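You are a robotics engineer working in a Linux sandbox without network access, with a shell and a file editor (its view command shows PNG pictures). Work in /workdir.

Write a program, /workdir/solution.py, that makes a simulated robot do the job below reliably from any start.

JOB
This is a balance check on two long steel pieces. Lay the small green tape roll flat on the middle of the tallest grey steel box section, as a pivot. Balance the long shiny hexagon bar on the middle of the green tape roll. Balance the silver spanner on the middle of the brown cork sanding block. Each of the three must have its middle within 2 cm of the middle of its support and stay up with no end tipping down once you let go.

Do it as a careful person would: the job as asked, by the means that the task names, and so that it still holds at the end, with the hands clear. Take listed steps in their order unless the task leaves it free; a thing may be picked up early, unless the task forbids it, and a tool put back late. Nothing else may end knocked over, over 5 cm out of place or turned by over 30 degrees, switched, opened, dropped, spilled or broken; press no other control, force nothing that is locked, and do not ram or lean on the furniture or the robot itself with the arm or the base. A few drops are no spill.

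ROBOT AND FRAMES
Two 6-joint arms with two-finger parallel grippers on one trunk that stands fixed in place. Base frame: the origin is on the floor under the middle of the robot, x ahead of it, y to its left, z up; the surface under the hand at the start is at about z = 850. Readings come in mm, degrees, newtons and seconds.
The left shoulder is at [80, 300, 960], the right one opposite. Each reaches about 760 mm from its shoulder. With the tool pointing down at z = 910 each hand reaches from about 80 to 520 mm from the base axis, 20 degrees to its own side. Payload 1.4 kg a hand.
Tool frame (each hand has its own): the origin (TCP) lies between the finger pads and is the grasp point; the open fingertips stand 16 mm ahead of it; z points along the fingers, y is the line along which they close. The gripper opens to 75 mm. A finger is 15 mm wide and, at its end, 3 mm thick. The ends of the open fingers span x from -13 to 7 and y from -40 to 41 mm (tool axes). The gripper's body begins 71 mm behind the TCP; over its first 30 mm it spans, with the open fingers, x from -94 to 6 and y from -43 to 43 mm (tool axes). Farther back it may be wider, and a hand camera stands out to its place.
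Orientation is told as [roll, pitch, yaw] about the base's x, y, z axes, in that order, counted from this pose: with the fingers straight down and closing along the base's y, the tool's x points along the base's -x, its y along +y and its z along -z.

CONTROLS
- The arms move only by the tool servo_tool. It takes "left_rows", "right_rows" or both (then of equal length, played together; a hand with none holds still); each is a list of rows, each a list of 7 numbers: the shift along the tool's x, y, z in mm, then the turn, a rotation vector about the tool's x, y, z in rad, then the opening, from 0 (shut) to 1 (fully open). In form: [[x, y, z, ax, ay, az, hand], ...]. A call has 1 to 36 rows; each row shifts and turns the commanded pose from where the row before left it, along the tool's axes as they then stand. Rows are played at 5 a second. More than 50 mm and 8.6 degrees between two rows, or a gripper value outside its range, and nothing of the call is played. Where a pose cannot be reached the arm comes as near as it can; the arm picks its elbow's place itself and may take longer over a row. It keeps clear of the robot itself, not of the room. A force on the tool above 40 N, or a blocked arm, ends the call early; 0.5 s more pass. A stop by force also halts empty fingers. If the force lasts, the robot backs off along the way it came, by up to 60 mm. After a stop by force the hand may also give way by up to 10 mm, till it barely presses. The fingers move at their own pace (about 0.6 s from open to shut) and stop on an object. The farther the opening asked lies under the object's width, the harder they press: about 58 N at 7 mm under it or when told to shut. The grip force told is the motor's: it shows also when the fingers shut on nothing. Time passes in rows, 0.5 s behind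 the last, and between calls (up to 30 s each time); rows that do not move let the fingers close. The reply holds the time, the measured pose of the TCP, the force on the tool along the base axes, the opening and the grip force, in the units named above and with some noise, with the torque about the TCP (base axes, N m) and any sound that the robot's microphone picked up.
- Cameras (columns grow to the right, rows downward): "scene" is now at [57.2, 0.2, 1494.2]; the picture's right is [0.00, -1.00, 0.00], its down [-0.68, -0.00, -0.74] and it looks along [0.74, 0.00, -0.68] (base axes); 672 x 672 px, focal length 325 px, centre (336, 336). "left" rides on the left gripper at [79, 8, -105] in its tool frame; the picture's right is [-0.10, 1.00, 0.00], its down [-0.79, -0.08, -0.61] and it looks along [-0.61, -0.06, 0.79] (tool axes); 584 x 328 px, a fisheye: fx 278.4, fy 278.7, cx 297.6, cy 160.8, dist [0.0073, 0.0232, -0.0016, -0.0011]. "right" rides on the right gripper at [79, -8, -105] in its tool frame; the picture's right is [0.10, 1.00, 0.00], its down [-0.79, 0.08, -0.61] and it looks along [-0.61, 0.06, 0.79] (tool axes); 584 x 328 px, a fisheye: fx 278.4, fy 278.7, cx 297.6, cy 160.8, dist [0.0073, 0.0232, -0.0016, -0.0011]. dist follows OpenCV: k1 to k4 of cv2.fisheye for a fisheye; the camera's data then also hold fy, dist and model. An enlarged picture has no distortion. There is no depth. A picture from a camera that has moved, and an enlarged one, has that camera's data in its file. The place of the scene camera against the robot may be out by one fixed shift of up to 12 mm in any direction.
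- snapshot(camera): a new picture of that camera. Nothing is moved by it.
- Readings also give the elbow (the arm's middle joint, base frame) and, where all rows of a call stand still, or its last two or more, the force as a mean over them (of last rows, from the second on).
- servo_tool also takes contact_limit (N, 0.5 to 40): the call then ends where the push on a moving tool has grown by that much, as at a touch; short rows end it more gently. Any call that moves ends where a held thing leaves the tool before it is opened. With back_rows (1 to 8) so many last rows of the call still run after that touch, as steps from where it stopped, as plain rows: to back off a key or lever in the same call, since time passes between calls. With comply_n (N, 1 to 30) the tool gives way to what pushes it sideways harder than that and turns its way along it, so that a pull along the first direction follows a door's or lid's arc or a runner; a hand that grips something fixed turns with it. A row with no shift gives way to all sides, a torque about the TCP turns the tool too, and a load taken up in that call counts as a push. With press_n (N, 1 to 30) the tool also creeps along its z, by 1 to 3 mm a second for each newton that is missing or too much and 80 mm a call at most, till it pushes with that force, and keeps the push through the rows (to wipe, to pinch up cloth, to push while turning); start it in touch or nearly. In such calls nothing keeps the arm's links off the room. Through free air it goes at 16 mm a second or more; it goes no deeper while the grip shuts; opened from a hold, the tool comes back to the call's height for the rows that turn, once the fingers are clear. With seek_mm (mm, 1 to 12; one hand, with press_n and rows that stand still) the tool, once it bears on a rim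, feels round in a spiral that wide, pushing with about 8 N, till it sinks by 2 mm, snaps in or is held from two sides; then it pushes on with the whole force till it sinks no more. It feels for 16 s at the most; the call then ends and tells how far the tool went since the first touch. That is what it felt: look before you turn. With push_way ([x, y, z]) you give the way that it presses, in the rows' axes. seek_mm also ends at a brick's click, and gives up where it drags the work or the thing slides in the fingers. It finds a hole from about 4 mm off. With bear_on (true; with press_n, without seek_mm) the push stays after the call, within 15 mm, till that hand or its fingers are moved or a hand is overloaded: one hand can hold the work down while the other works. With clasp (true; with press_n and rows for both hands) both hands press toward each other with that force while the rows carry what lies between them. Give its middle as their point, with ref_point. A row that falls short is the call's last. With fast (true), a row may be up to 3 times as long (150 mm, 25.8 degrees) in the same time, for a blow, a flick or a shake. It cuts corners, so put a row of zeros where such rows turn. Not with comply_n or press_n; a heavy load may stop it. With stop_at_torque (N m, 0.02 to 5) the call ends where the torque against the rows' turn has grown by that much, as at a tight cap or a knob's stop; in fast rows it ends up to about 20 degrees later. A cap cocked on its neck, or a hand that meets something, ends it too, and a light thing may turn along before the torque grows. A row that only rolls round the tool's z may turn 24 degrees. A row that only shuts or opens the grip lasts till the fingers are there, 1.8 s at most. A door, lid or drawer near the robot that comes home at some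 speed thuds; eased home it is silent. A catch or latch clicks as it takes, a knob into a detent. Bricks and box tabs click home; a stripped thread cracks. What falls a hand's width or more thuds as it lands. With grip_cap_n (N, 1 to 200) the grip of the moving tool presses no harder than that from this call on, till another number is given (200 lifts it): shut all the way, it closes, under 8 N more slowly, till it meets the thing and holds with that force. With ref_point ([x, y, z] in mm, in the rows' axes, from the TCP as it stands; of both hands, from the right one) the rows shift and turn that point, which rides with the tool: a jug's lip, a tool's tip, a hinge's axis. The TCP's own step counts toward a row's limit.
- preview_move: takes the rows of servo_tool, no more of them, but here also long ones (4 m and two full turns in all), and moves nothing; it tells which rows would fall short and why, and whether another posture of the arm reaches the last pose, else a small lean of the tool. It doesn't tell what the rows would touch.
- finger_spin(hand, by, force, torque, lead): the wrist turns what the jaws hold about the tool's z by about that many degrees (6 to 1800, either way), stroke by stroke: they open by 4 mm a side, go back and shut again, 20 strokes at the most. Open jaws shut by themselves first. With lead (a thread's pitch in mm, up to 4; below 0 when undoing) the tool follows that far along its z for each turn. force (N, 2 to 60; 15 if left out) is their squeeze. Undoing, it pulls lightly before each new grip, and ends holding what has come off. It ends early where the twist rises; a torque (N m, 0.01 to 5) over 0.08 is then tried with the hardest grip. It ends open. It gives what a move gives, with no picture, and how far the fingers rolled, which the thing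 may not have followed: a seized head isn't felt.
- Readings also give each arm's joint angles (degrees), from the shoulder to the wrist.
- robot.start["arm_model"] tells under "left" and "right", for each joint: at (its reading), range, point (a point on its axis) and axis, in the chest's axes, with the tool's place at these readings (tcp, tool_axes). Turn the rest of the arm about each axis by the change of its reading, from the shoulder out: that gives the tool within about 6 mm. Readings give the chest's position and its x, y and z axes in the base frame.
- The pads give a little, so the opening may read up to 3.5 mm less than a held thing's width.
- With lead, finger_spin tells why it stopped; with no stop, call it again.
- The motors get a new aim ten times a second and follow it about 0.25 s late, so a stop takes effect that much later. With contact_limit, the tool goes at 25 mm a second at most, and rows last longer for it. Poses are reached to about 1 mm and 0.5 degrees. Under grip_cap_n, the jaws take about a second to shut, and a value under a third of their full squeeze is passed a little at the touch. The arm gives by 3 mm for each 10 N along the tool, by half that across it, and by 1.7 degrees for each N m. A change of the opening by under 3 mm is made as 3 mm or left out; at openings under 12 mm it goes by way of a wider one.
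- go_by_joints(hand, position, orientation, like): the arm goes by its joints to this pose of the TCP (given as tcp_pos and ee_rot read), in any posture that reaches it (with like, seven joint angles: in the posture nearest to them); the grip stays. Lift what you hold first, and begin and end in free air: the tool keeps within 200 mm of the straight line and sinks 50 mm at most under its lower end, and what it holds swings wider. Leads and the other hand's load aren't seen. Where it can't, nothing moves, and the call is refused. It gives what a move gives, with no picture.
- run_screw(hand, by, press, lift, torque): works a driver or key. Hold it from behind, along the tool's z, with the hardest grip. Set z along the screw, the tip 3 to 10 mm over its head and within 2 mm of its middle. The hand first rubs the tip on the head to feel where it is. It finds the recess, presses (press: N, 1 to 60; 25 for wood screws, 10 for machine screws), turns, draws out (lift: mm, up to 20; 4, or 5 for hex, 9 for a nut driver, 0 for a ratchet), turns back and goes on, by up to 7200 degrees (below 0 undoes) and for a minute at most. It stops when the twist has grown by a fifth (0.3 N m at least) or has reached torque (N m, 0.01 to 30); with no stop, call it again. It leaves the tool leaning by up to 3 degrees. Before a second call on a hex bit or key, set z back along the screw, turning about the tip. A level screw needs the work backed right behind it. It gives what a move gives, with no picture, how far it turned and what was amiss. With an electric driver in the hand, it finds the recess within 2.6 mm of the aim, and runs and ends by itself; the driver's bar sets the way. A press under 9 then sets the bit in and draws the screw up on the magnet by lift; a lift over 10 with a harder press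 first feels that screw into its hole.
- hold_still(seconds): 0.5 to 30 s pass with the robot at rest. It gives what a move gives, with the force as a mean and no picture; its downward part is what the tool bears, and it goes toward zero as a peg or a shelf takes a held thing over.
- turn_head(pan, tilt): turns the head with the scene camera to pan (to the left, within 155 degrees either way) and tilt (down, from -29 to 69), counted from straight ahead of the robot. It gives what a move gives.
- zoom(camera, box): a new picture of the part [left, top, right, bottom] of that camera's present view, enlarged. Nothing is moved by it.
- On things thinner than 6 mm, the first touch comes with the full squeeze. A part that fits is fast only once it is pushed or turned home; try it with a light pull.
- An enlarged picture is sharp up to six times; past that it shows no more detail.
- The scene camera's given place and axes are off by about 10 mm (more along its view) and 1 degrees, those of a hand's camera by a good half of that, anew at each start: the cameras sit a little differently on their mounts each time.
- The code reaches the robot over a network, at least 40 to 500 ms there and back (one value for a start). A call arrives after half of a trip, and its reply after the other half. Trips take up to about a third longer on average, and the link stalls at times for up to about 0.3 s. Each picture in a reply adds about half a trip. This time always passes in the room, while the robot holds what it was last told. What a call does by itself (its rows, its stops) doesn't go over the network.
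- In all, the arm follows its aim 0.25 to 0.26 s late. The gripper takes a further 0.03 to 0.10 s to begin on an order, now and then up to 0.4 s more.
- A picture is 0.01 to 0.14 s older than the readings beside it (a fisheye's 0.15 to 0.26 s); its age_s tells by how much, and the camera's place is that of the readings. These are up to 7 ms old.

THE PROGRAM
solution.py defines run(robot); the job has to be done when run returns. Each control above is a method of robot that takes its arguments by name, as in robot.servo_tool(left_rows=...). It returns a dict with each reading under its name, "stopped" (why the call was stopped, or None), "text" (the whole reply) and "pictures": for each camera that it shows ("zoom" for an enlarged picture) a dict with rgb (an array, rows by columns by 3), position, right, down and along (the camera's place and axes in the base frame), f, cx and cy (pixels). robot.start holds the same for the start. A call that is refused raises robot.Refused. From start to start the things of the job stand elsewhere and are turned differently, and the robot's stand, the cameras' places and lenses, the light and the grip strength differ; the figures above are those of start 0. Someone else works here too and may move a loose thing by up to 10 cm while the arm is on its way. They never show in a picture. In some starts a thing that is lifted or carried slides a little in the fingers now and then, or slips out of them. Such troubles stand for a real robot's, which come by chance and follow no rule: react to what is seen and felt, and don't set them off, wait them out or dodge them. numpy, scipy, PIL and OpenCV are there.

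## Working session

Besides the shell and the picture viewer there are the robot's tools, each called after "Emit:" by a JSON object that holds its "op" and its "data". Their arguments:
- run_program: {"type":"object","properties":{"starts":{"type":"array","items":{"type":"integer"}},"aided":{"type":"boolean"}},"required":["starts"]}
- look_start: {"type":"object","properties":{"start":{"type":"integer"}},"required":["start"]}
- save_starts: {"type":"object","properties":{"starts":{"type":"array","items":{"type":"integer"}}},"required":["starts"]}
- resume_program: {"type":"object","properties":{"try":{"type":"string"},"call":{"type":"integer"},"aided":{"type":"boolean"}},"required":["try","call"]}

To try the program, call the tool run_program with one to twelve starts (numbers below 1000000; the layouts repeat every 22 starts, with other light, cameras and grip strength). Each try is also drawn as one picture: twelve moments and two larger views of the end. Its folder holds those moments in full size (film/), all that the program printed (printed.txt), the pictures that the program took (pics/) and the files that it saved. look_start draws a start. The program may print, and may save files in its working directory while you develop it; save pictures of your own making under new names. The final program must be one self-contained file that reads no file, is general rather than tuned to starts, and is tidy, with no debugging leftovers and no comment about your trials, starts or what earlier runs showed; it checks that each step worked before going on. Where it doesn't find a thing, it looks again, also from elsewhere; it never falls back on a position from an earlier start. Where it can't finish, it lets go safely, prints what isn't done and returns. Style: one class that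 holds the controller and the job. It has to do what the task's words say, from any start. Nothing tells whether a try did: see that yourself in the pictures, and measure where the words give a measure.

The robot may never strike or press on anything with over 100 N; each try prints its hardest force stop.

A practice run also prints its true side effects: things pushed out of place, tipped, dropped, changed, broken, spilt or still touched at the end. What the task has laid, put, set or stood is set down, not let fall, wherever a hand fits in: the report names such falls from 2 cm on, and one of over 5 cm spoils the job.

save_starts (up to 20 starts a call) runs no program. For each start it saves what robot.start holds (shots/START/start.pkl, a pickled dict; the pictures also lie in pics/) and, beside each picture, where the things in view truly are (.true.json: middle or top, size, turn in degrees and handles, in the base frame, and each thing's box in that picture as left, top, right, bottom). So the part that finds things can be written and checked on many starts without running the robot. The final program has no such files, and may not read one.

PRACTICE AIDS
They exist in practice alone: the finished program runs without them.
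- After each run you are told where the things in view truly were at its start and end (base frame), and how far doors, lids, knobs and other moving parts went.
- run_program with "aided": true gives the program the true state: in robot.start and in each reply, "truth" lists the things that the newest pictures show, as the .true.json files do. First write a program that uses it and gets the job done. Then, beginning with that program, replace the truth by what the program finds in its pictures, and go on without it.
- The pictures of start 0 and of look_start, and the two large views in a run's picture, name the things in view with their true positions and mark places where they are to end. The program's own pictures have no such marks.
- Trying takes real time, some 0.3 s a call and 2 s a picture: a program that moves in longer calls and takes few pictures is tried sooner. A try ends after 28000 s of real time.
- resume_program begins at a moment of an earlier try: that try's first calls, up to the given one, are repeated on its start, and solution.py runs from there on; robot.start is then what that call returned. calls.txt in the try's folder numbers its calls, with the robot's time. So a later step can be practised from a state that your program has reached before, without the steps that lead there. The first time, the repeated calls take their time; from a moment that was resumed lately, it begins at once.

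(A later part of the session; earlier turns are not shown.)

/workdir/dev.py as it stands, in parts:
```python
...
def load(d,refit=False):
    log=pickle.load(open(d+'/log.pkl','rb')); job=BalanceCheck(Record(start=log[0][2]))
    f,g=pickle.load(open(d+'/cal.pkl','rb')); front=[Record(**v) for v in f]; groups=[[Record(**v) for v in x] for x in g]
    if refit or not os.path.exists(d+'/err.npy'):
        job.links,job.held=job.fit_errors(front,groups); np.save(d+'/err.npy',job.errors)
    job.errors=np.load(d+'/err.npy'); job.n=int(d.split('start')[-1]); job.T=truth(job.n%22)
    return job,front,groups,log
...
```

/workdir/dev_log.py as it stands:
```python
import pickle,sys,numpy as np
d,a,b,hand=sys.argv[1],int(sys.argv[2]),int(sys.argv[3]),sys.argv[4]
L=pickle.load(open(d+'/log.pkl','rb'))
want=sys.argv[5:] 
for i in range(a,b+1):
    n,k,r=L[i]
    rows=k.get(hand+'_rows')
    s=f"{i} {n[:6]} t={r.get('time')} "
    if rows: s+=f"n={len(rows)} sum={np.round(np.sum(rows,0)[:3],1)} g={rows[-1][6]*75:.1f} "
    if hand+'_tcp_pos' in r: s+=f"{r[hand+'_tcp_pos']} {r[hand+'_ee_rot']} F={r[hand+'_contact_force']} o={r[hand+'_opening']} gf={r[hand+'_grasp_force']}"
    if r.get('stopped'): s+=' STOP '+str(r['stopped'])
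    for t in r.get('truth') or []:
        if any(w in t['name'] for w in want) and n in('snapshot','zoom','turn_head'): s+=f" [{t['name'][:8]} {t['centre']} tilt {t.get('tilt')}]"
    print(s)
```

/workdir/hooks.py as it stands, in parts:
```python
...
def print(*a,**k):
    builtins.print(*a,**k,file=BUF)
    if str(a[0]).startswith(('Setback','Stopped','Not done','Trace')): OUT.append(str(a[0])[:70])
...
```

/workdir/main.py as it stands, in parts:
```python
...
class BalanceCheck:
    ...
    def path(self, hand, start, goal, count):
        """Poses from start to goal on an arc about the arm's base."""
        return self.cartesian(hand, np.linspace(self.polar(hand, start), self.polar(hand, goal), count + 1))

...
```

Emit:
{"op": "run_program", "data": {"starts": [200,203,206,209,212,215], "aided": true}}

```text
start 200: the program ran to its end; ended at 457 s after 385 calls; force stops 0; side effects: none; picture: runs/014_start200/film.png
truly, at the start (base frame, mm): insulating tape middle [383.0, -233.0, 859.0], turned -114.0 degrees; tall box section middle [528.0, -264.0, 890.0], turned 135.0 degrees; spanner middle [393.0, 258.0, 854.0], turned 0.0 degrees; sanding block middle [548.0, 227.0, 865.0], turned 92.0 degrees; hexagon bar middle [593.0, -54.0, 858.0], turned 0.0 degrees; black tube clamp pad middle [696.0, 150.0, 951.0], slid to 0.0 (shut -10.0, open 48.0); black tube clamp head middle [694.0, 150.0, 995.0], turned to 0.0 degrees (shut -170.0, open 170.0); square tube middle [650.0, -410.0, 870.0], turned -90.0 degrees; scale stop middle [750.0, 450.0, 862.0], turned -90.0 degrees; yellow arm clamp pad middle [699.0, -250.0, 912.0], slid to 0.0 (shut -20.0, open 48.0); black tube clamp screw middle [689.0, 150.0, 1127.0], turned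 to 0.0 degrees (shut -900.0, open 4320.0); marker pen middle [690.0, 610.0, 859.0], turned -20.0 degrees; yellow arm clamp screw middle [693.0, -250.0, 1097.0], turned to 0.0 degrees (shut -1800.0, open 4320.0)
truly, at the end (base frame, mm): insulating tape middle [551.0, -181.0, 939.0], turned -109.0 degrees; tall box section middle [555.0, -183.0, 890.0], turned 132.0 degrees; spanner middle [550.0, 223.0, 882.0], turned -10.0 degrees; sanding block middle [549.0, 225.0, 865.0], turned 92.0 degrees; hexagon bar middle [551.0, -180.0, 956.0], turned 15.0 degrees
truly, parts that move: black tube clamp pad slides from -10 (shut) to 48 (open) mm: 0 at the start, 0 to 0 on the way, 0 at the end; black tube clamp head turns from -170 (shut) to 170 (open) degrees: 0 at the start, 0 to 0 on the way, 0 at the end; yellow arm clamp pad slides from -20 (shut) to 48 (open) mm: 0 at the start, 0 to 0 on the way, 0 at the end; black tube clamp screw turns from -900 (shut) to 4320 (open) degrees: 0 at the start, 0 to 0 on the way, 0 at the end; yellow arm clamp screw turns from -1800 (shut) to 4320 (open) degrees: 0 at the start, 0 to 0 on the way, 0 at the end; black tube clamp arm slides from -106 (shut) to 64 (open) mm: 0 at the start, 0 to 0 on the way, 0 at the end; yellow arm clamp arm slides from -88 (shut) to 64 (open) mm: -0 at the start, -0 to -0 on the way, -0 at the end; locking bolt head turns from 0 (shut) to 360 (open) degrees: 0 at the start, 0 to 0 on the way, 0 at the end
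['follow tall True', 'find tall False [-34.0, 59.0, 0.0]', 'find tall False [-34.0, 59.0, 0.0]', 'find tall False [-34.0, 59.0, 0.0]', 'find tall False [-34.0, 59.0, 0.0]', 'follow tape True', 'find cork False [-26.0, -65.0, 0.0]', 'follow cork True'] [2.6, 2.4, 2.2]

start 203: the program ran to its end; ended at 575 s after 351 calls; force stops 0; side effects: none; picture: runs/014_start203/film.png
truly, at the start (base frame, mm): insulating tape middle [370.0, 5.0, 859.0], turned -143.0 degrees; tall box section middle [475.0, -151.0, 890.0], turned 50.0 degrees; spanner middle [415.0, 346.0, 854.0], turned 0.0 degrees; sanding block middle [541.0, 482.0, 865.0], turned 74.0 degrees; hexagon bar middle [356.0, 147.0, 858.0], turned 0.0 degrees; square tube middle [600.0, -310.0, 870.0], turned -90.0 degrees; black tube clamp pad middle [646.0, 250.0, 951.0], slid to 0.0 (shut -10.0, open 48.0); black tube clamp head middle [644.0, 250.0, 995.0], turned to 0.0 degrees (shut -170.0, open 170.0); yellow arm clamp pad middle [649.0, -150.0, 912.0], slid to 0.0 (shut -20.0, open 48.0); locking bolt head middle [700.0, -450.0, 882.0], turned to 0.0 degrees (shut 0.0, open 360.0); black tube clamp screw middle [639.0, 250.0, 1127.0], turned to 0.0 degrees (shut -900.0, open 4320.0); yellow arm clamp screw middle [643.0, -150.0, 1097.0], turned to 0.0 degrees (shut -1800.0, open 4320.0); yellow arm clamp arm middle [724.0, -150.0, 969.0], slid to -0.0 (shut -88.0, open 64.0); angle stop middle [713.0, -450.0, 937.0], turned 0.0 degrees; wide box section middle [700.0, 50.0, 870.0], turned -90.0 degrees; scale stop middle [700.0, 550.0, 862.0], turned -90.0 degrees
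truly, at the end (base frame, mm): insulating tape middle [472.0, -148.0, 939.0], turned -168.0 degrees; tall box section middle [475.0, -151.0, 890.0], turned 50.0 degrees; spanner middle [542.0, 482.0, 882.0], turned 21.0 degrees; sanding block middle [541.0, 483.0, 865.0], turned 74.0 degrees; hexagon bar middle [471.0, -147.0, 956.0], turned 20.0 degrees
truly, parts that move: black tube clamp pad slides from -10 (shut) to 48 (open) mm: 0 at the start, 0 to 0 on the way, 0 at the end; black tube clamp head turns from -170 (shut) to 170 (open) degrees: 0 at the start, 0 to 0 on the way, 0 at the end; yellow arm clamp pad slides from -20 (shut) to 48 (open) mm: 0 at the start, 0 to 0 on the way, 0 at the end; locking bolt head turns from 0 (shut) to 360 (open) degrees: 0 at the start, 0 to 0 on the way, -0 at the end; black tube clamp screw turns from -900 (shut) to 4320 (open) degrees: 0 at the start, 0 to 0 on the way, 0 at the end; yellow arm clamp screw turns from -1800 (shut) to 4320 (open) degrees: 0 at the start, 0 to 0 on the way, 0 at the end; yellow arm clamp arm slides from -88 (shut) to 64 (open) mm: -0 at the start, -0 to -0 on the way, -0 at the end; black tube clamp arm slides from -106 (shut) to 64 (open) mm: 0 at the start, 0 to 0 on the way, 0 at the end
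['follow tall True', 'follow tape True', 'follow cork True'] [0.7, 2.4, 1.9]

start 206: the program ran to its end; ended at 518 s after 438 calls; force stops 0; side effects: none; picture: runs/014_start206/film.png
truly, at the start (base frame, mm): insulating tape middle [488.0, -188.0, 859.0], turned 24.0 degrees; tall box section middle [540.0, -370.0, 890.0], turned 11.0 degrees; spanner middle [650.0, 135.0, 854.0], turned 0.0 degrees; sanding block middle [612.0, 331.0, 865.0], turned 52.0 degrees; hexagon bar middle [547.0, -21.0, 858.0], turned 0.0 degrees; black tube clamp pad middle [746.0, 300.0, 951.0], slid to 0.0 (shut -10.0, open 48.0); black tube clamp head middle [744.0, 300.0, 995.0], turned to 0.0 degrees (shut -170.0, open 170.0); square tube middle [700.0, -260.0, 870.0], turned -90.0 degrees; black tube clamp screw middle [739.0, 300.0, 1127.0], turned to 0.0 degrees (shut -900.0, open 4320.0)
truly, at the end (base frame, mm): insulating tape middle [538.0, -368.0, 939.0], turned 0.0 degrees; tall box section middle [540.0, -370.0, 890.0], turned 11.0 degrees; spanner middle [650.0, 135.0, 854.0], turned 0.0 degrees; sanding block middle [612.0, 331.0, 865.0], turned 52.0 degrees; hexagon bar middle [640.0, -225.0, 883.0], turned 0.0 degrees
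truly, parts that move: black tube clamp pad slides from -10 (shut) to 48 (open) mm: 0 at the start, 0 to 0 on the way, 0 at the end; black tube clamp head turns from -170 (shut) to 170 (open) degrees: 0 at the start, 0 to 0 on the way, 0 at the end; black tube clamp screw turns from -900 (shut) to 4320 (open) degrees: 0 at the start, 0 to 0 on the way, 0 at the end; black tube clamp arm slides from -106 (shut) to 64 (open) mm: 0 at the start, 0 to 0 on the way, 0 at the end; yellow arm clamp screw turns from -1800 (shut) to 4320 (open) degrees: 0 at the start, 0 to 0 on the way, 0 at the end; yellow arm clamp pad slides from -20 (shut) to 48 (open) mm: 0 at the start, 0 to 0 on the way, 0 at the end; yellow arm clamp arm slides from -88 (shut) to 64 (open) mm: -0 at the start, -0 to -0 on the way, -0 at the end; locking bolt head turns from 0 (shut) to 360 (open) degrees: 0 at the start, 0 to 0 on the way, 0 at the end
['follow tall True', 'Setback: the hexagon bar is no longer where it was.', 'find tall False [70.0, 6.0, 0.0]', 'find tall False [70.0, 6.0, 0.0]', 'find tall False [70.0, 6.0, 0.0]', 'find tall False [70.0, 6.0, 0.0]', 'find tall False [70.0, 6.0, 0.0]', 'find tall False [70.0, 6.0, 0.0]', 'follow tape False', 'Setback: the hexagon bar cannot be brought to the tape roll.', 'Setback: the hexagon bar did not come to rest at the height of its sea', 'Setback: the hexagon bar did not come to rest at the height of its sea', 'Setback: the hexagon bar did not come to rest at the height of its sea', 'Setback: the hexagon bar did not come to rest at the height of its sea', 'Setback: the hexagon bar did not come to rest at the height of its sea', 'Setback: the hexagon bar did not come to rest at the height of its sea', 'Setback: the right arm does not reach its pose.',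 'Setback: the hexagon bar did not come to rest at the height of its sea', 'Setback: the right arm does not reach its pose.', 'Setback: the hexagon bar did not come to rest at the height of its sea', 'Setback: the hexagon bar did not come to rest at the height of its sea', 'Setback: the hexagon bar did not come to rest at the height of its sea', 'Setback: the hexagon bar did not come to rest at the height of its sea', 'Setback: the hexagon bar did not come to rest at the height of its sea', 'Setback: the hexagon bar did not come to rest at the height of its sea', 'Setback: the hexagon bar did not come to rest at the height of its sea', 'Setback: the hexagon bar did not come to rest at the height of its sea', 'Not done: the hexagon bar was not seen to lie on the middle of the tap', 'Not done: the spanner was not seen to lie on the middle of the cork bl'] [0.9, inf, 201.7]

start 209: the program ran to its end; ended at 487 s after 351 calls; force stops 0; side effects: none; picture: runs/014_start209/film.png
truly, at the start (base frame, mm): insulating tape middle [425.0, -41.0, 859.0], turned -47.0 degrees; tall box section middle [550.0, -137.0, 890.0], turned 124.0 degrees; spanner middle [366.0, 274.0, 854.0], turned 0.0 degrees; sanding block middle [546.0, 446.0, 865.0], turned -82.0 degrees; hexagon bar middle [463.0, 164.0, 858.0], turned 0.0 degrees; square tube middle [600.0, -310.0, 870.0], turned -90.0 degrees; black tube clamp pad middle [646.0, 250.0, 951.0], slid to 0.0 (shut -10.0, open 48.0); black tube clamp head middle [644.0, 250.0, 995.0], turned to 0.0 degrees (shut -170.0, open 170.0); yellow arm clamp pad middle [649.0, -150.0, 912.0], slid to 0.0 (shut -20.0, open 48.0); locking bolt head middle [700.0, -450.0, 882.0], turned to 0.0 degrees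 (shut 0.0, open 360.0); black tube clamp screw middle [639.0, 250.0, 1127.0], turned to 0.0 degrees (shut -900.0, open 4320.0); yellow arm clamp screw middle [643.0, -150.0, 1097.0], turned to 0.0 degrees (shut -1800.0, open 4320.0); yellow arm clamp arm middle [724.0, -150.0, 969.0], slid to -0.0 (shut -88.0, open 64.0); angle stop middle [713.0, -450.0, 937.0], turned 0.0 degrees; scale stop middle [700.0, 550.0, 862.0], turned -90.0 degrees; wide box section middle [700.0, 50.0, 870.0], turned -90.0 degrees
truly, at the end (base frame, mm): insulating tape middle [549.0, -134.0, 939.0], turned -60.0 degrees; tall box section middle [550.0, -137.0, 890.0], turned 124.0 degrees; spanner middle [550.0, 445.0, 882.0], turned 20.0 degrees; sanding block middle [548.0, 445.0, 865.0], turned -82.0 degrees; hexagon bar middle [538.0, -131.0, 956.0], turned -47.0 degrees
truly, parts that move: black tube clamp pad slides from -10 (shut) to 48 (open) mm: 0 at the start, 0 to 0 on the way, 0 at the end; black tube clamp head turns from -170 (shut) to 170 (open) degrees: 0 at the start, 0 to 0 on the way, 0 at the end; yellow arm clamp pad slides from -20 (shut) to 48 (open) mm: 0 at the start, 0 to 0 on the way, 0 at the end; locking bolt head turns from 0 (shut) to 360 (open) degrees: 0 at the start, 0 to 0 on the way, -0 at the end; black tube clamp screw turns from -900 (shut) to 4320 (open) degrees: 0 at the start, 0 to 0 on the way, 0 at the end; yellow arm clamp screw turns from -1800 (shut) to 4320 (open) degrees: 0 at the start, 0 to 0 on the way, 0 at the end; yellow arm clamp arm slides from -88 (shut) to 64 (open) mm: -0 at the start, -0 to -0 on the way, -0 at the end; black tube clamp arm slides from -106 (shut) to 64 (open) mm: 0 at the start, 0 to 0 on the way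, 0 at the end
['Setback: the tape roll is no longer where it was.', 'find tall False [-6.0, 68.0, 0.0]', 'follow tall True', 'find tall False [-66.0, -14.0, 0.0]', 'find tall False [-66.0, -14.0, 0.0]', 'follow tape True', 'find cork False [-23.0, -66.0, 0.0]', 'follow cork True'] [2.5, 12.9, 2.6]

start 212: the program ran to its end; ended at 777 s after 624 calls; force stops 0; side effects: none; picture: runs/014_start212/film.png
truly, at the start (base frame, mm): insulating tape middle [343.0, -289.0, 859.0], turned 0.0 degrees; tall box section middle [509.0, -457.0, 890.0], turned -116.0 degrees; spanner middle [481.0, -69.0, 854.0], turned 0.0 degrees; sanding block middle [576.0, 134.0, 865.0], turned 137.0 degrees; hexagon bar middle [563.0, -211.0, 858.0], turned 0.0 degrees; square tube middle [600.0, -360.0, 870.0], turned -90.0 degrees; black tube clamp pad middle [646.0, 200.0, 951.0], slid to 0.0 (shut -10.0, open 48.0); yellow arm clamp pad middle [649.0, -200.0, 912.0], slid to 0.0 (shut -20.0, open 48.0); black tube clamp head middle [644.0, 200.0, 995.0], turned to 0.0 degrees (shut -170.0, open 170.0); yellow arm clamp screw middle [643.0, -200.0, 1097.0], turned to 0.0 degrees (shut -1800.0, open 4320.0); yellow arm clamp arm middle [724.0, -200.0, 969.0], slid to -0.0 (shut -88.0, open 64.0); black tube clamp screw middle [639.0, 200.0, 1127.0], turned to 0.0 degrees (shut -900.0, open 4320.0); scale stop middle [700.0, 500.0, 862.0], turned -90.0 degrees; locking bolt head middle [700.0, -500.0, 882.0], turned to 0.0 degrees (shut 0.0, open 360.0); angle stop middle [713.0, -500.0, 937.0], turned 0.0 degrees; black tube clamp arm middle [773.0, 200.0, 1000.0], slid to 0.0 (shut -106.0, open 64.0)
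truly, at the end (base frame, mm): insulating tape middle [507.0, -456.0, 939.0], turned -36.0 degrees; tall box section middle [509.0, -457.0, 890.0], turned -116.0 degrees; spanner middle [481.0, -69.0, 854.0], turned 0.0 degrees; sanding block middle [576.0, 134.0, 865.0], turned 137.0 degrees; hexagon bar middle [500.0, -168.0, 857.0], turned 19.0 degrees
truly, parts that move: black tube clamp pad slides from -10 (shut) to 48 (open) mm: 0 at the start, 0 to 0 on the way, 0 at the end; yellow arm clamp pad slides from -20 (shut) to 48 (open) mm: 0 at the start, 0 to 0 on the way, 0 at the end; black tube clamp head turns from -170 (shut) to 170 (open) degrees: 0 at the start, 0 to 0 on the way, 0 at the end; yellow arm clamp screw turns from -1800 (shut) to 4320 (open) degrees: 0 at the start, 0 to 0 on the way, 0 at the end; yellow arm clamp arm slides from -88 (shut) to 64 (open) mm: -0 at the start, -0 to -0 on the way, -0 at the end; black tube clamp screw turns from -900 (shut) to 4320 (open) degrees: 0 at the start, 0 to 0 on the way, 0 at the end; locking bolt head turns from 0 (shut) to 360 (open) degrees: 0 at the start, 0 to 0 on the way, 0 at the end; black tube clamp arm slides from -106 (shut) to 64 (open) mm: 0 at the start, 0 to 0 on the way, 0 at the end
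s pose.', 'find tall False [67.0, 17.0, 0.0]', 'find tape False [70.0, 16.0, 0.0]', 'find tall False [67.0, 17.0, 0.0]', 'find tape False [70.0, 16.0, 0.0]', 'find tall False [67.0, 17.0, 0.0]', 'find tape False [70.0, 16.0, 0.0]', 'Setback: the left arm does not reach its pose.', 'find tall False [67.0, 17.0, 0.0]', 'find tape False [70.0, 16.0, 0.0]', 'find tall False [67.0, 17.0, 0.0]', 'find tape False [70.0, 16.0, 0.0]', 'find tall False [67.0, 17.0, 0.0]', 'find tape False [70.0, 16.0, 0.0]', 'Setback: the left arm does not reach its pose.', 'find tall False [67.0, 17.0, 0.0]', 'find tape False [70.0, 16.0, 0.0]', 'find tall False [67.0, 17.0, 0.0]', 'find tape False [70.0, 16.0, 0.0]', 'find tall False [67.0, 17.0, 0.0]', 'find tape False [70.0, 16.0, 0.0]', 'find tall False [67.0, 17.0, 0.0]', 'find tape False [70.0, 16.0, 0.0]', 'Setback: the left arm does not reach its pose.', 'find tall False [67.0, 17.0, 0.0]', 'find tape False [70.0, 16.0, 0.0]', 'find tall False [67.0, 17.0, 0.0]', 'find tape False [70.0, 16.0, 0.0]', 'find tall False [67.0, 17.0, 0.0]', 'find tape False [70.0, 16.0, 0.0]', 'Setback: the left arm does not reach its pose.', 'find tall False [67.0, 17.0, 0.0]', 'find tape False [70.0, 16.0, 0.0]', 'find tall False [67.0, 17.0, 0.0]', 'find tape False [70.0, 16.0, 0.0]', 'find tall False [67.0, 17.0, 0.0]', 'find tape False [70.0, 16.0, 0.0]', 'Setback: the left arm does not reach its pose.', 'find tall False [67.0, 17.0, 0.0]', 'find tape False [70.0, 16.0, 0.0]', 'find tall False [67.0, 17.0, 0.0]', 'find tape False [70.0, 16.0, 0.0]', 'find tall False [67.0, 17.0, 0.0]', 'find tape False [70.0, 16.0, 0.0]', 'Setback: the left arm does not reach its pose.', 'find tall False [67.0, 17.0, 0.0]', 'find tape False [70.0, 16.0, 0.0]', 'find tall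 False [67.0, 17.0, 0.0]', 'find tape False [70.0, 16.0, 0.0]', 'find tall False [67.0, 17.0, 0.0]', 'find tape False [70.0, 16.0, 0.0]', 'Setback: the left arm does not reach its pose.', 'find tall False [67.0, 17.0, 0.0]', 'find tape False [70.0, 16.0, 0.0]', 'find tall False [67.0, 17.0, 0.0]', 'find tape False [70.0, 16.0, 0.0]', 'find tall False [67.0, 17.0, 0.0]', 'find tape False [70.0, 16.0, 0.0]', 'Setback: the left arm does not reach its pose.', 'Not done: the tape roll was not seen to lie on the middle of the tall ', 'Not done: the hexagon bar was not seen to lie on the middle of the tap', 'Not done: the spanner was not seen to lie on the middle of the cork bl'] [inf, inf, 226.1]

start 215: the program ran to its end; ended at 1283 s after 755 calls; force stops 0; side effects: zinc bar on the floor; zinc bar was dropped, not set down; picture: runs/014_start215/film.png
truly, at the start (base frame, mm): insulating tape middle [440.0, -342.0, 859.0], turned -120.0 degrees; tall box section middle [461.0, -187.0, 890.0], turned 154.0 degrees; spanner middle [562.0, 72.0, 854.0], turned 0.0 degrees; sanding block middle [403.0, 206.0, 865.0], turned -155.0 degrees; hexagon bar middle [542.0, -16.0, 858.0], turned 0.0 degrees; black tube clamp pad middle [696.0, 300.0, 951.0], slid to 0.0 (shut -10.0, open 48.0); black tube clamp head middle [694.0, 300.0, 995.0], turned to 0.0 degrees (shut -170.0, open 170.0); black tube clamp screw middle [689.0, 300.0, 1127.0], turned to 0.0 degrees (shut -900.0, open 4320.0); wide box section middle [750.0, 100.0, 870.0], turned -90.0 degrees; black tube clamp arm middle [823.0, 300.0, 1000.0], slid to 0.0 (shut -106.0, open 64.0)
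truly, at the end (base frame, mm): insulating tape middle [486.0, -179.0, 939.0], turned -94.0 degrees; tall box section middle [461.0, -187.0, 890.0], turned 154.0 degrees; spanner middle [562.0, 72.0, 854.0], turned 0.0 degrees; sanding block middle [403.0, 206.0, 865.0], turned -155.0 degrees; hexagon bar middle [-105.0, -406.0, 7.0], turned -116.0 degrees
truly, parts that move: black tube clamp pad slides from -10 (shut) to 48 (open) mm: 0 at the start, 0 to 0 on the way, 0 at the end; black tube clamp head turns from -170 (shut) to 170 (open) degrees: 0 at the start, 0 to 0 on the way, 0 at the end; black tube clamp screw turns from -900 (shut) to 4320 (open) degrees: 0 at the start, 0 to 0 on the way, 0 at the end; black tube clamp arm slides from -106 (shut) to 64 (open) mm: 0 at the start, 0 to 0 on the way, 0 at the end; yellow arm clamp pad slides from -20 (shut) to 48 (open) mm: 0 at the start, 0 to 0 on the way, 0 at the end; yellow arm clamp screw turns from -1800 (shut) to 4320 (open) degrees: 0 at the start, 0 to 0 on the way, 0 at the end; yellow arm clamp arm slides from -88 (shut) to 64 (open) mm: -0 at the start, -0 to -0 on the way, -0 at the end; locking bolt head turns from 0 (shut) to 360 (open) degrees: 0 at the start, 0 to 0 on the way, 0 at the end
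lse [555.0, 235.0, 950.0]', 'find hexa False [555.0, 235.0, 950.0]', 'Setback: the left arm does not reach its pose.', 'find hexa False [555.0, 235.0, 950.0]', 'find hexa False [555.0, 235.0, 950.0]', 'find hexa False [555.0, 235.0, 950.0]', 'find hexa False [555.0, 235.0, 950.0]', 'Setback: the left arm does not reach its pose.', 'find hexa False [555.0, 235.0, 950.0]', 'find hexa False [555.0, 235.0, 950.0]', 'find hexa False [555.0, 235.0, 950.0]', 'find hexa False [555.0, 235.0, 950.0]', 'Setback: the left arm does not reach its pose.', 'find hexa False [555.0, 235.0, 950.0]', 'find hexa False [555.0, 235.0, 950.0]', 'find hexa False [555.0, 235.0, 950.0]', 'find hexa False [555.0, 235.0, 950.0]', 'Setback: the left arm does not reach its pose.', 'find hexa False [555.0, 235.0, 950.0]', 'find hexa False [555.0, 235.0, 950.0]', 'find hexa False [555.0, 235.0, 950.0]', 'find hexa False [555.0, 235.0, 950.0]', 'Setback: the left arm does not reach its pose.', 'find hexa False [555.0, 235.0, 950.0]', 'find hexa False [555.0, 235.0, 950.0]', 'find hexa False [555.0, 235.0, 950.0]', 'find hexa False [555.0, 235.0, 950.0]', 'Setback: the left arm does not reach its pose.', 'find hexa False [555.0, 235.0, 950.0]', 'find hexa False [555.0, 235.0, 950.0]', 'find hexa False [555.0, 235.0, 950.0]', 'find hexa False [555.0, 235.0, 950.0]', 'Setback: the left arm does not reach its pose.', 'find hexa False [555.0, 235.0, 950.0]', 'find hexa False [555.0, 235.0, 950.0]', 'find hexa False [555.0, 235.0, 950.0]', 'find hexa False [555.0, 235.0, 950.0]', 'Setback: the left arm does not reach its pose.', 'find hexa False [555.0, 235.0, 950.0]', 'find hexa False [555.0, 235.0, 950.0]', 'find hexa False [555.0, 235.0, 950.0]', 'find hexa False [555.0, 235.0, 950.0]', 'Setback: the left arm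 does not reach its pose.', 'find hexa False [555.0, 235.0, 950.0]', 'find hexa False [555.0, 235.0, 950.0]', 'find hexa False [555.0, 235.0, 950.0]', 'find hexa False [555.0, 235.0, 950.0]', 'Setback: the left arm does not reach its pose.', 'find hexa False [555.0, 235.0, 950.0]', 'find hexa False [555.0, 235.0, 950.0]', 'find hexa False [555.0, 235.0, 950.0]', 'find hexa False [555.0, 235.0, 950.0]', 'Setback: the left arm does not reach its pose.', 'Not done: the tape roll was not seen to lie on the middle of the tall ', 'Not done: the hexagon bar was not seen to lie on the middle of the tap', 'Not done: the spanner was not seen to lie on the middle of the cork bl'] [26.7, inf, 211.2]
```

```bash
cd /workdir && for n in 200 206; do echo == $n; grep -v "^  find \(cork\|span\|hexa\|tape\|tall\) True .* err \[-\?[0-4].0, -\?[0-4].0, -\?[0-4].0\]" runs/014_start$n/out.txt | head -60 | cut -c1-150; done
```

```text
== 200
held [317, 499, 332, 242, 367, 113, 261, 275, 192, 365, 216, 343, 308, 113, 240, 228, 2519, 2707]
tape roll right tilt 21 shift 0 az 10 spot None call 75
   confirm tape True 0.93 shift [0.5 0.5] err [ 2.1 -1.5] call 80
   confirm tape True 0.90 shift [ 0.3 -0.7] err [ 2.4 -2.2] call 83
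   lower False [-1.1  0.4  0.4 -0.1 -0.5] n 5 Fz [1.9, 1.9, 0.3, 1.2]
FORCED belief shift tape roll [-70.  -0.   0.   0.]
   confirm tall False 0.00 shift [0. 0.] err [-67.8  -1.7] call 97
   inhand tape [-2.6  3.1  0.3] 2 61.0
  follow True
   confirm tall True 0.78 shift [ 1.  -1.9] err [ 2.8 -2. ] call 108
   inhand tape [-2.4  5.6  0.3] 0 61.0
FORCED off-centre tape roll
   lower True [ 2.1 -1.1  1.1 -0.   0.2] n 5 Fz [2.9, 3.4, 4.6, 5.4]
tape roll right tilt 24 shift 0 az 10 spot None call 126
   confirm tape True 0.92 shift [-0.2  0. ] err [ 3.3 -1.6] call 132
   confirm tape True 0.89 shift [-0.2 -0.6] err [ 3.2 -2.2] call 135
   lower False [-0.9 -1.1 -2.1 -0.1 -1. ] n 3 Fz [-3.3, 2.7, 2.1, 2.1]
   confirm tall True 0.73 shift [-0.1 -0.3] err [ 1.7 -1.2] call 144
   inhand tape [-2.9  3.4  2.1] 1 61.0
   lower True [-0.3 -0.1 -1.7  0.  -0.2] n 6 Fz [1.7, 2.2, 2.0, 4.4]
hexagon bar right tilt 33 shift 0 az 0 spot None call 164
   confirm hexa True 0.66 shift [ 0.2 -2.4] err [ 2.2 -3.2] call 169
   confirm hexa True 0.77 shift [1.3 0. ] err [ 3.5 -3.2] call 172
   lower False [ 0.6 -0.5 -1.5 -0.   0. ] n 5 Fz [1.8, 2.0, 1.9, 3.0]
FORCED belief shift hexagon bar [-35.  60.   0.   0.]
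   confirm tape False 0.39 shift [0. 0.] err [-32.1  59.1] call 188
   inhand hexa [-3.1  5.5 -2.4] 2 13.3
  find tall False 0.37 err [-34.0, 59.0, 0.0]
  find tall False 0.33 err [-34.0, 59.0, 0.0]
  find tall False 0.36 err [-34.0, 59.0, 0.0]
  find tall False 0.59 err [-34.0, 59.0, 0.0]
  follow True
   confirm tape True 0.81 shift [0.5 0.4] err [ 3.1 -1.1] call 212
   inhand hexa [-4.   3.  -7.9] 0 13.1
FORCED off-centre hexagon bar
   lower True [ 7.5  2.1  6.4 -0.   3.1] n 7 Fz [5.1, 3.1, 6.3, 3.0]
hexagon bar right tilt 30 shift 0 az 15 spot None call 235
   confirm hexa True 0.57 shift [ 0.  -1.2] err [ 2.7 -2.2] call 241
   confirm hexa True 0.60 shift [0.8 0.2] err [ 3.4 -2. ] call 244
   lower False [ 1.3 -0.3 -0.9 -0.  -0.7] n 2 Fz [-5.3, 4.0, 3.1]
   confirm tape True 0.89 shift [ 1.  -0.8] err [ 4.1 -1.9] call 254
   inhand hexa [-2.7  4.6 -1.2] 30 15.1
   lower True [ 1.6 -0.6 -0.1 -0.   0.1] n 7 Fz [-0.1, 1.9, 5.5, 5.5]
spanner left tilt 21 shift 0 az 0 spot None call 278
   confirm span True 0.77 shift [0.8 0.6] err [-0.6  1.2] call 283
   confirm span True 0.70 shift [ 0.5 -0. ] err [-0.   1.2] call 286
   lower True [-1.2  0.7 -1.7 -0.1 -0.3] n 8 Fz [2.9, 3.8, 7.4, 8.8]
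FORCED belief shift spanner [-27. -65.   0.   0.]
   confirm cork False 0.06 shift [0. 0.] err [-26.  -65.4] call 303
   inhand span [-0.4 -1.  -1. ] 1 12.4
  find cork False 0.45 err [-26.0, -65.0, 0.0]
  follow True
   confirm cork True 0.86 shift [-0.4  1.7] err [2.9 3. ] call 314
   inhand span [-1.3 -3.5 -0.9] 1 12.4
FORCED off-centre spanner
   lower True [ 0.9 -0.6 -0.6 -0.1  0.4] n 10 Fz [4.7, 6.6, 6.9, 8.2]
  find tape True 0.93 err [5.0, -2.0, 0.0]
spanner left tilt 21 shift 0 az -9 spot None call 339
   confirm span True 0.65 shift [0.3 1.7] err [-1.5  2.2] call 344
   confirm span True 0.77 shift [0.3 0.5] err [-1.1  2.8] call 347
== 206
held [322, 469, 232, 330, 288, 147, 336, 226, 148, 242, 118, 237, 295, 93, 211, 133, 2151, 2350]
tape roll right tilt 21 shift 0 az 15 spot None call 75
   confirm tape True 0.94 shift [ 0.4 -0.7] err [ 2.1 -1.7] call 79
   confirm tape True 0.89 shift [ 0.3 -0.1] err [ 2.4 -1.8] call 82
   lower False [ 0.9 -0.3  0.5 -0.2  0.3] n 5 Fz [-0.8, 1.0, 2.7, 1.7]
FORCED belief shift tape roll [-66.  22.   0.   0.]
   confirm tall False 0.09 shift [0. 0.] err [-65.8  24.2] call 95
   inhand tape [-2.6  4.   0.3] 0 60.2
  follow True
   confirm tall True 0.56 shift [ 0.  -1.7] err [ 1.1 -1. ] call 106
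   inhand tape [-2.3  3.6  0.8] 1 60.2
FORCED off-centre tape roll
   lower True [ 0.9 -0.7  0.3 -0.1  0.2] n 5 Fz [3.0, 3.0, 0.6, 3.3]
tape roll right tilt 24 shift 0 az -10 spot None call 125
   confirm tape True 0.92 shift [0. 0.] err [ 2.1 -1.3] call 129
   confirm tape True 0.92 shift [ 0.  -0.8] err [ 2.1 -2. ] call 132
   lower False [-1.1 -0.7 -3.9  0.2 -0.9] n 3 Fz [-3.3, 1.6, 1.1, 3.0]
   confirm tall True 0.56 shift [ 0.2 -3.3] err [ 1.  -2.1] call 141
   inhand tape [-3.1  3.7  0.4] 0 60.2
   lower True [ 1.1 -0.7 -1.   0.1  0.7] n 8 Fz [4.4, 5.0, 5.9, 6.9]
hexagon bar right tilt 30 shift 0 az 0 spot None call 163
   confirm hexa True 0.74 shift [ 0.5 -1.2] err [ 2.6 -2.1] call 167
   confirm hexa False -0.06 shift [0. 0.] err [-83.5  48.2] call 171
Setback: the hexagon bar is no longer where it was.
hexagon bar right tilt 39 shift 0 az 9 spot None call 177
   confirm hexa True 0.72 shift [ 0.7 -1.1] err [ 1.9 -0.7] call 181
   confirm hexa True 0.67 shift [ 0.8 -1.7] err [ 2.7 -2.3] call 185
   lower False [ 0.3 -0.9  0.1  0.1 -0.1] n 4 Fz [1.4, 1.6, 1.8, 0.9]
FORCED belief shift hexagon bar [70.  4.  0.  0.]
   confirm tape False 0.23 shift [0. 0.] err [72.6  2.7] call 198
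   inhand hexa [-2.9  4.   0.5] 32 15.0
  find tall False 0.34 err [70.0, 6.0, 0.0]
  find tall False 0.47 err [70.0, 6.0, 0.0]
  find tall False 0.35 err [70.0, 6.0, 0.0]
  find tall False 0.45 err [70.0, 6.0, 0.0]
  find tall False 0.35 err [70.0, 6.0, 0.0]
  find tall False 0.46 err [70.0, 6.0, 0.0]
  follow False
Setback: the hexagon bar cannot be brought to the tape roll.
   lower True [ 0.9 -0.  25.  -0.   0.4] n 1 Fz [3.4, 4.1, 5.6, 10.1]
Setback: the hexagon bar did not come to rest at the height of its seat.
   lower True [ 4.3  0.9 25.1  0.1  1.5] n 1 Fz [4.3, 6.0, 6.2, 9.2]
Setback: the hexagon bar did not come to rest at the height of its seat.
   lower True [ 3.7  0.5 24.2 -0.1  2. ] n 2 Fz [4.6, 5.3, 6.1, 9.8]
Setback: the hexagon bar did not come to rest at the height of its seat.
   lower True [ 2.4  0.1 24.2 -0.1  0.9] n 2 Fz [2.9, 2.9, 6.9, 8.2]
Setback: the hexagon bar did not come to rest at the height of its seat.
   lower True [12.3  0.8 23.7 -0.   3.9] n 3 Fz [2.5, 6.9, 6.8, 8.2]
Setback: the hexagon bar did not come to rest at the height of its seat.
   lower True [10.3  2.8 21.3  0.1  3.5] n 3 Fz [5.5, 6.0, 8.0, 8.3]
Setback: the hexagon bar did not come to rest at the height of its seat.
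Setback: the right arm does not reach its pose.
   lower True [ 1.1  0.9 20.6  0.1  1.6] n 3 Fz [2.3, 4.6, 6.5, 8.3]
Setback: the hexagon bar did not come to rest at the height of its seat.
Setback: the right arm does not reach its pose.
   lower True [-2.  -0.8 21.9  0.1 -0.1] n 2 Fz [4.7, 3.5, 7.7, 11.1]
Setback: the hexagon bar did not come to rest at the height of its seat.
   lower True [10.5  0.4 23.   0.1  3. ] n 3 Fz [2.0, 7.5, 5.8, 8.6]
Setback: the hexagon bar did not come to rest at the height of its seat.
   lower True [-0.6 -0.4 21.8 -0.1  0.9] n 3 Fz [3.2, 3.4, 7.5, 10.3]
```

```bash
cd /workdir && for n in 212 215; do echo == $n; grep -v "^  find \(cork\|span\|hexa\|tape\|tall\) True .* err \[-\?[0-4].0, -\?[0-4].0, -\?[0-4].0\]" runs/014_start$n/out.txt | head -62 | cut -c1-150; done
```

```text
== 212
held [415, 496, 337, 293, 293, 114, 234, 316, 171, 150, 172, 207, 264, 121, 310, 106, 2252, 2432]
tape roll right tilt 21 shift 0 az 5 spot None call 75
   confirm tape True 0.94 shift [0. 0.] err [ 1.5 -1.7] call 80
   confirm tape True 0.89 shift [0.5 1.1] err [ 2.  -0.5] call 83
   lower False [ 0.9  0.1 -0.8  0.   0.3] n 5 Fz [2.3, 2.5, 2.1, 1.8]
FORCED belief shift tape roll [-70.   1.   0.   0.]
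   confirm tall False 0.09 shift [0. 0.] err [-70.7   1. ] call 97
   inhand tape [-0.9  0.2  0.5] 1 61.2
  follow True
   confirm tall True 0.67 shift [1.1 0. ] err [0.7 0.3] call 108
   inhand tape [ 0.3  0.1 -0.1] 1 61.2
FORCED off-centre tape roll
   lower True [ 4.3 -0.8  1.4 -0.3  0.8] n 5 Fz [-2.7, 0.9, 3.2, 5.8]
tape roll right tilt 21 shift 0 az -15 spot None call 125
   confirm tape True 0.91 shift [0.2 0.5] err [ 2.4 -0.2] call 129
   confirm tape True 0.88 shift [-0.4 -1.1] err [ 2.  -1.3] call 132
   lower False [ 2.3 -1.7  0.6 -0.  -0.1] n 3 Fz [-4.4, -0.2, -0.5, 2.2]
   confirm tall True 0.66 shift [ 0.6 -1.2] err [ 0.3 -1.3] call 142
   inhand tape [-1.6  3.1  0.3] 0 59.7
   lower True [ 1.3 -1.  -0.2 -0.1  0.6] n 7 Fz [3.0, 4.7, 6.3, 7.4]
hexagon bar right tilt 30 shift 0 az 1 spot None call 162
   confirm hexa True 0.75 shift [ 0.3 -0.5] err [ 1.1 -1.9] call 167
   confirm hexa True 0.85 shift [1.1 0. ] err [ 2.1 -1.9] call 170
   lower False [-0.5  0.3 -0.3  0.1 -0.2] n 4 Fz [1.0, 1.9, 1.5, 0.3]
Setback: the hexagon bar left the fingers.
hexagon bar right tilt 24 shift 0 az 1 spot None call 187
   confirm hexa True 0.62 shift [ 0.  -1.2] err [ 1.5 -1.8] call 192
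   confirm hexa True 0.59 shift [ 0.  -0.6] err [ 1.5 -2.4] call 195
   lower False [ 1.4 -0.9 -0.8  0.   0.4] n 4 Fz [2.3, 2.3, 1.9, 4.0]
FORCED belief shift hexagon bar [68. 17.  0.  0.]
Setback: the hexagon bar cannot be brought to the tape roll.
   lower True [1.2 0.2 0.  0.  0.4] n 8 Fz [-0.7, 0.4, 0.6, 3.3]
  find tall False 0.38 err [67.0, 17.0, 0.0]
  find tape False 0.41 err [70.0, 16.0, 0.0]
  find tall False 0.39 err [67.0, 17.0, 0.0]
  find tape False 0.42 err [70.0, 16.0, 0.0]
  find tall False 0.39 err [67.0, 17.0, 0.0]
  find tape False 0.47 err [70.0, 16.0, 0.0]
Setback: the left arm does not reach its pose.
  find tall False 0.39 err [67.0, 17.0, 0.0]
  find tape False 0.42 err [70.0, 16.0, 0.0]
  find tall False 0.38 err [67.0, 17.0, 0.0]
  find tape False 0.39 err [70.0, 16.0, 0.0]
  find tall False 0.38 err [67.0, 17.0, 0.0]
  find tape False 0.48 err [70.0, 16.0, 0.0]
Setback: the left arm does not reach its pose.
  find tall False 0.39 err [67.0, 17.0, 0.0]
  find tape False 0.41 err [70.0, 16.0, 0.0]
  find tall False 0.39 err [67.0, 17.0, 0.0]
  find tape False 0.41 err [70.0, 16.0, 0.0]
  find tall False 0.40 err [67.0, 17.0, 0.0]
  find tape False 0.46 err [70.0, 16.0, 0.0]
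Setback: the left arm does not reach its pose.
  find tall False 0.40 err [67.0, 17.0, 0.0]
  find tape False 0.40 err [70.0, 16.0, 0.0]
  find tall False 0.39 err [67.0, 17.0, 0.0]
  find tape False 0.40 err [70.0, 16.0, 0.0]
  find tall False 0.38 err [67.0, 17.0, 0.0]
  find tape False 0.51 err [70.0, 16.0, 0.0]
  find tall False 0.33 err [67.0, 17.0, 0.0]
  find tape False 0.41 err [70.0, 16.0, 0.0]
Setback: the left arm does not reach its pose.
== 215
held [385, 486, 265, 339, 289, 90, 276, 273, 162, 155, 65, 252, 274, 89, 235, 265, 2412, 2603]
tape roll right tilt 21 shift 0 az -5 spot None call 75
   confirm tape True 0.94 shift [0.5 0.1] err [ 3.5 -2.2] call 80
   confirm tape True 0.94 shift [0.8 0.6] err [ 4.3 -1.5] call 83
   lower False [ 0.4 -0.5  0.7 -0.1  0.2] n 5 Fz [1.4, 1.6, 1.9, 1.1]
FORCED belief shift tape roll [ 57. -41.   0.   0.]
   confirm tall False 0.06 shift [0. 0.] err [ 60.1 -42.1] call 97
   inhand tape [-0.7  4.9 -1.1] 0 60.6
  follow True
   confirm tall True 0.86 shift [-0.  -0.5] err [ 3.2 -1.8] call 108
   inhand tape [-0.9  4.4 -0.9] 0 60.6
FORCED off-centre tape roll
   lower True [1.8 0.2 0.9 0.1 0.4] n 6 Fz [3.0, 4.5, 2.0, 4.9]
tape roll right tilt 21 shift 0 az 15 spot None call 128
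   confirm tape True 0.92 shift [ 0.2 -0.5] err [ 3.5 -2.3] call 133
   confirm tape True 0.88 shift [0.2 0.1] err [ 3.7 -2.2] call 136
   lower False [ 1.   0.6 -2.5  0.1 -0.1] n 5 Fz [-1.5, 1.7, 2.7, 3.3]
   confirm tall True 0.85 shift [-0.2  0.7] err [ 3. -1.] call 147
   inhand tape [-2.2  3.3  0.9] 1 60.6
   lower True [ 1.2 -0.9 -0.6  0.1  0.1] n 7 Fz [1.5, 4.0, 5.5, 6.2]
hexagon bar right tilt 33 shift 0 az 2 spot None call 170
   confirm hexa True 0.70 shift [ 0.8 -1.2] err [ 3.  -2.1] call 175
   confirm hexa True 0.77 shift [0.8 0.6] err [ 3.8 -1.5] call 179
   lower False [ 0.1  0.5 -0.1 -0.  -0.1] n 4 Fz [1.5, 1.4, 0.7, 2.2]
FORCED belief shift hexagon bar [  9. -69.   0.   0.]
   confirm tape False 0.10 shift [0. 0.] err [ 12.3 -71.2] call 192
   inhand hexa [-77.6   2.4 -26.5] 18 13.3
  follow True
   confirm tape True 0.83 shift [ 0.3 -0.1] err [ 3.9 -1.7] call 203
   inhand hexa [-77.1   4.  -27.9] 19 13.3
FORCED off-centre hexagon bar
   lower True [11.6  3.1  7.  -0.3  4.1] n 10 Fz [2.9, 4.7, 6.0, 7.0]
  find hexa False 0.51 err [555.0, 235.0, 950.0]
  find hexa False 0.51 err [555.0, 235.0, 950.0]
  find hexa False 0.27 err [555.0, 235.0, 950.0]
  find hexa False 0.15 err [555.0, 235.0, 950.0]
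Setback: the left arm does not reach its pose.
  find hexa False 0.51 err [555.0, 235.0, 950.0]
  find hexa False 0.51 err [555.0, 235.0, 950.0]
  find hexa False 0.27 err [555.0, 235.0, 950.0]
  find hexa False 0.17 err [555.0, 235.0, 950.0]
Setback: the left arm does not reach its pose.
  find hexa False 0.50 err [555.0, 235.0, 950.0]
  find hexa False 0.51 err [555.0, 235.0, 950.0]
  find hexa False 0.29 err [555.0, 235.0, 950.0]
  find hexa False 0.33 err [555.0, 235.0, 950.0]
Setback: the left arm does not reach its pose.
  find hexa False 0.51 err [555.0, 235.0, 950.0]
  find hexa False 0.51 err [555.0, 235.0, 950.0]
  find hexa False 0.27 err [555.0, 235.0, 950.0]
  find hexa False 0.45 err [555.0, 235.0, 950.0]
Setback: the left arm does not reach its pose.
  find hexa False 0.51 err [555.0, 235.0, 950.0]
  find hexa False 0.51 err [555.0, 235.0, 950.0]
  find hexa False 0.21 err [555.0, 235.0, 950.0]
  find hexa False 0.43 err [555.0, 235.0, 950.0]
Setback: the left arm does not reach its pose.
  find hexa False 0.51 err [555.0, 235.0, 950.0]
  find hexa False 0.51 err [555.0, 235.0, 950.0]
  find hexa False 0.33 err [555.0, 235.0, 950.0]
  find hexa False 0.43 err [555.0, 235.0, 950.0]
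Setback: the left arm does not reach its pose.
```

```bash
cd /workdir && python dev_log.py runs/014_start215 179 194 right hexa 'tall box' insul | cut -c1-260; cat > dev_moves.py <<'EOF'
import pickle,glob,numpy as np,os
N=['insulating tape','tall box section','hexagon bar','spanner','sanding block']
for d in sorted(glob.glob('runs/0*')):
    if not os.path.exists(d+'/log.pkl') or d<'runs/008': continue
    L=pickle.load(open(d+'/log.pkl','rb')); T={}; held=-1
    for i,(n,k,r) in enumerate(L):
        for h in('left','right'):
            if k.get(h+'_rows') and k[h+'_rows'][-1][6]==0: held=i
        if n not in('start','snapshot','zoom'): continue
        for t in r.get('truth') or []:
            if t['name'] not in N: continue
            c=np.array(t['centre'])
            if t['name'] in T:
                j,o=T[t['name']]
                if 25<np.linalg.norm(c-o)<130 and abs(c[2]-o[2])<2 and (held<j or t['name'] in(N[1],N[4])):
                    dist=min(np.linalg.norm(np.array(L[q][2][h+'_tcp_pos'])-o) for q in range(j,i) for h in('left','right') if h+'_tcp_pos' in L[q][2]) if any('left_tcp_pos' in L[q][2] for q in range(j,i)) else -1
                    print(d[5:],t['name'],'calls',j,i,o,c,'moved',round(np.linalg.norm(c-o)),'hand dist',round(dist))
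            T[t['name']]=(i,c)
EOF
python dev_moves.py
```

```text
179 snapsh t=None  [insulati [458.0, -185.0, 939.0] tilt 0] [tall box [461.0, -187.0, 890.0] tilt 0] [hexagon  [542.0, -16.0, 858.0] tilt 0]
180 servo_ t=296.1 n=3 sum=[-8.1  1.7 23.8] g=40.0 [538.8, -18.5, 882.7] [-4.9, -30.8, 3.0] F=[-11.2, -7.9, -1.6] o=40.6 gf=0.0
181 servo_ t=297.6 n=3 sum=[ 3.3 -1.   7.5] g=40.0 [539.9, -19.3, 876.3] [-4.8, -30.9, 3.0] F=[1.4, 1.9, 1.5] o=40.6 gf=0.0
182 servo_ t=298.9 n=2 sum=[ 3.2 -0.6  5.7] g=40.0 [540.5, -20.4, 869.1] [-4.9, -30.8, 3.0] F=[-1.9, -0.8, 1.4] o=40.6 gf=0.2
183 servo_ t=300.1 n=1 sum=[ 1.8 -0.2  2.3] g=40.0 [539.3, -21.2, 864.5] [-5.1, -30.6, 3.1] F=[1.9, 1.4, 0.7] o=40.6 gf=0.0
184 servo_ t=301.2 n=1 sum=[0.8 0.1 1.4] g=40.0 [539.9, -20.5, 863.2] [-5.0, -30.7, 3.0] F=[6.9, 5.2, 2.2] o=40.6 gf=0.1
185 servo_ t=303.9 n=4 sum=[0. 0. 0.] g=0.0 [540.1, -19.8, 862.6] [-4.5, -30.5, 2.9] F=[-5.8, -2.7, -0.7] o=15.1 gf=51.6
186 servo_ t=305.6 n=4 sum=[-18.3  -2.5 -30.9] g=0.0 [536.5, -23.0, 886.7] [-6.0, -29.4, 3.7] F=[-7.4, -3.8, -4.0] o=15.1 gf=51.8
187 servo_ t=306.9 n=2 sum=[-9.9  2.6 -9. ] g=0.0 [539.1, -21.4, 895.9] [-5.8, -29.6, 3.7] F=[-3.3, -1.6, -3.0] o=15.1 gf=52.1
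188 servo_ t=309.7 n=8 sum=[  -4.2  -39.4 -110.7] g=0.0 [491.0, -56.1, 987.5] [-5.6, -29.0, 3.5] F=[-4.4, -3.5, -7.8] o=13.3 gf=51.8
189 servo_ t=313.4 n=14 sum=[  51.8 -203.6  -22.5] g=0.0 [446.9, -264.0, 997.2] [-3.2, -31.1, 10.0] F=[8.2, 2.2, 0.3] o=13.3 gf=52.0
190 servo_ t=314.6 n=1 sum=[ 6.5  6.8 -1.1] g=0.0 [440.6, -261.6, 994.8] [-2.8, -29.6, 10.2] F=[0.9, -1.1, -3.5] o=13.3 gf=52.7
191 hold_s t=316.0 [440.6, -261.6, 994.8] [-2.8, -29.6, 10.2] F=[1.3, -0.9, -2.4] o=13.3 gf=52.0
192 snapsh t=None  [insulati [458.0, -185.0, 939.0] tilt 0] [tall box [461.0, -187.0, 890.0] tilt 0] [hexagon  [372.0, -271.0, 965.0] tilt 18]
193 servo_ t=318.2 n=3 sum=[-22.2  -1.9 -39.1] g=0.0 [438.6, -260.4, 1041.8] [-2.8, -30.2, 10.4] F=[-6.4, -3.3, -8.8] o=13.3 gf=52.1
194 servo_ t=320.2 n=5 sum=[ 59.1  -2.6 -31.6] g=0.0 [376.8, -269.7, 1040.9] [-2.8, -29.7, 10.2] F=[5.3, 0.4, 1.5] o=13.3 gf=51.8
009_start112 tall box section calls 68 71 [ 528. -264.  890.] [ 500. -322.  890.] moved 64 hand dist 126
010_start117 insulating tape calls 80 83 [ 536. -192.  859.] [ 542. -258.  859.] moved 66 hand dist 42
010_start118 tall box section calls 50 53 [ 540. -370.  890.] [ 480. -349.  890.] moved 64 hand dist 199
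010_start119 insulating tape calls 79 82 [ 385. -217.  859.] [ 427. -307.  859.] moved 99 hand dist 41
010_start135 insulating tape calls 80 84 [ 447. -294.  859.] [ 449. -203.  859.] moved 91 hand dist 45
013_start128 hexagon bar calls 120 123 [492. 107. 858.] [572. 137. 857.] moved 85 hand dist 68
013_start129 insulating tape calls 79 82 [466. 177. 859.] [564. 157. 859.] moved 100 hand dist 53
013_start130 hexagon bar calls 116 121 [431. -23. 858.] [469.  23. 857.] moved 60 hand dist 145
014_start200 tall box section calls 34 37 [ 528. -264.  890.] [ 555. -183.  890.] moved 85 hand dist 177
014_start206 hexagon bar calls 167 171 [547. -21. 858.] [633. -71. 857.] moved 99 hand dist 52
014_start209 insulating tape calls 79 82 [425. -41. 859.] [ 366. -110.  859.] moved 91 hand dist 53
```

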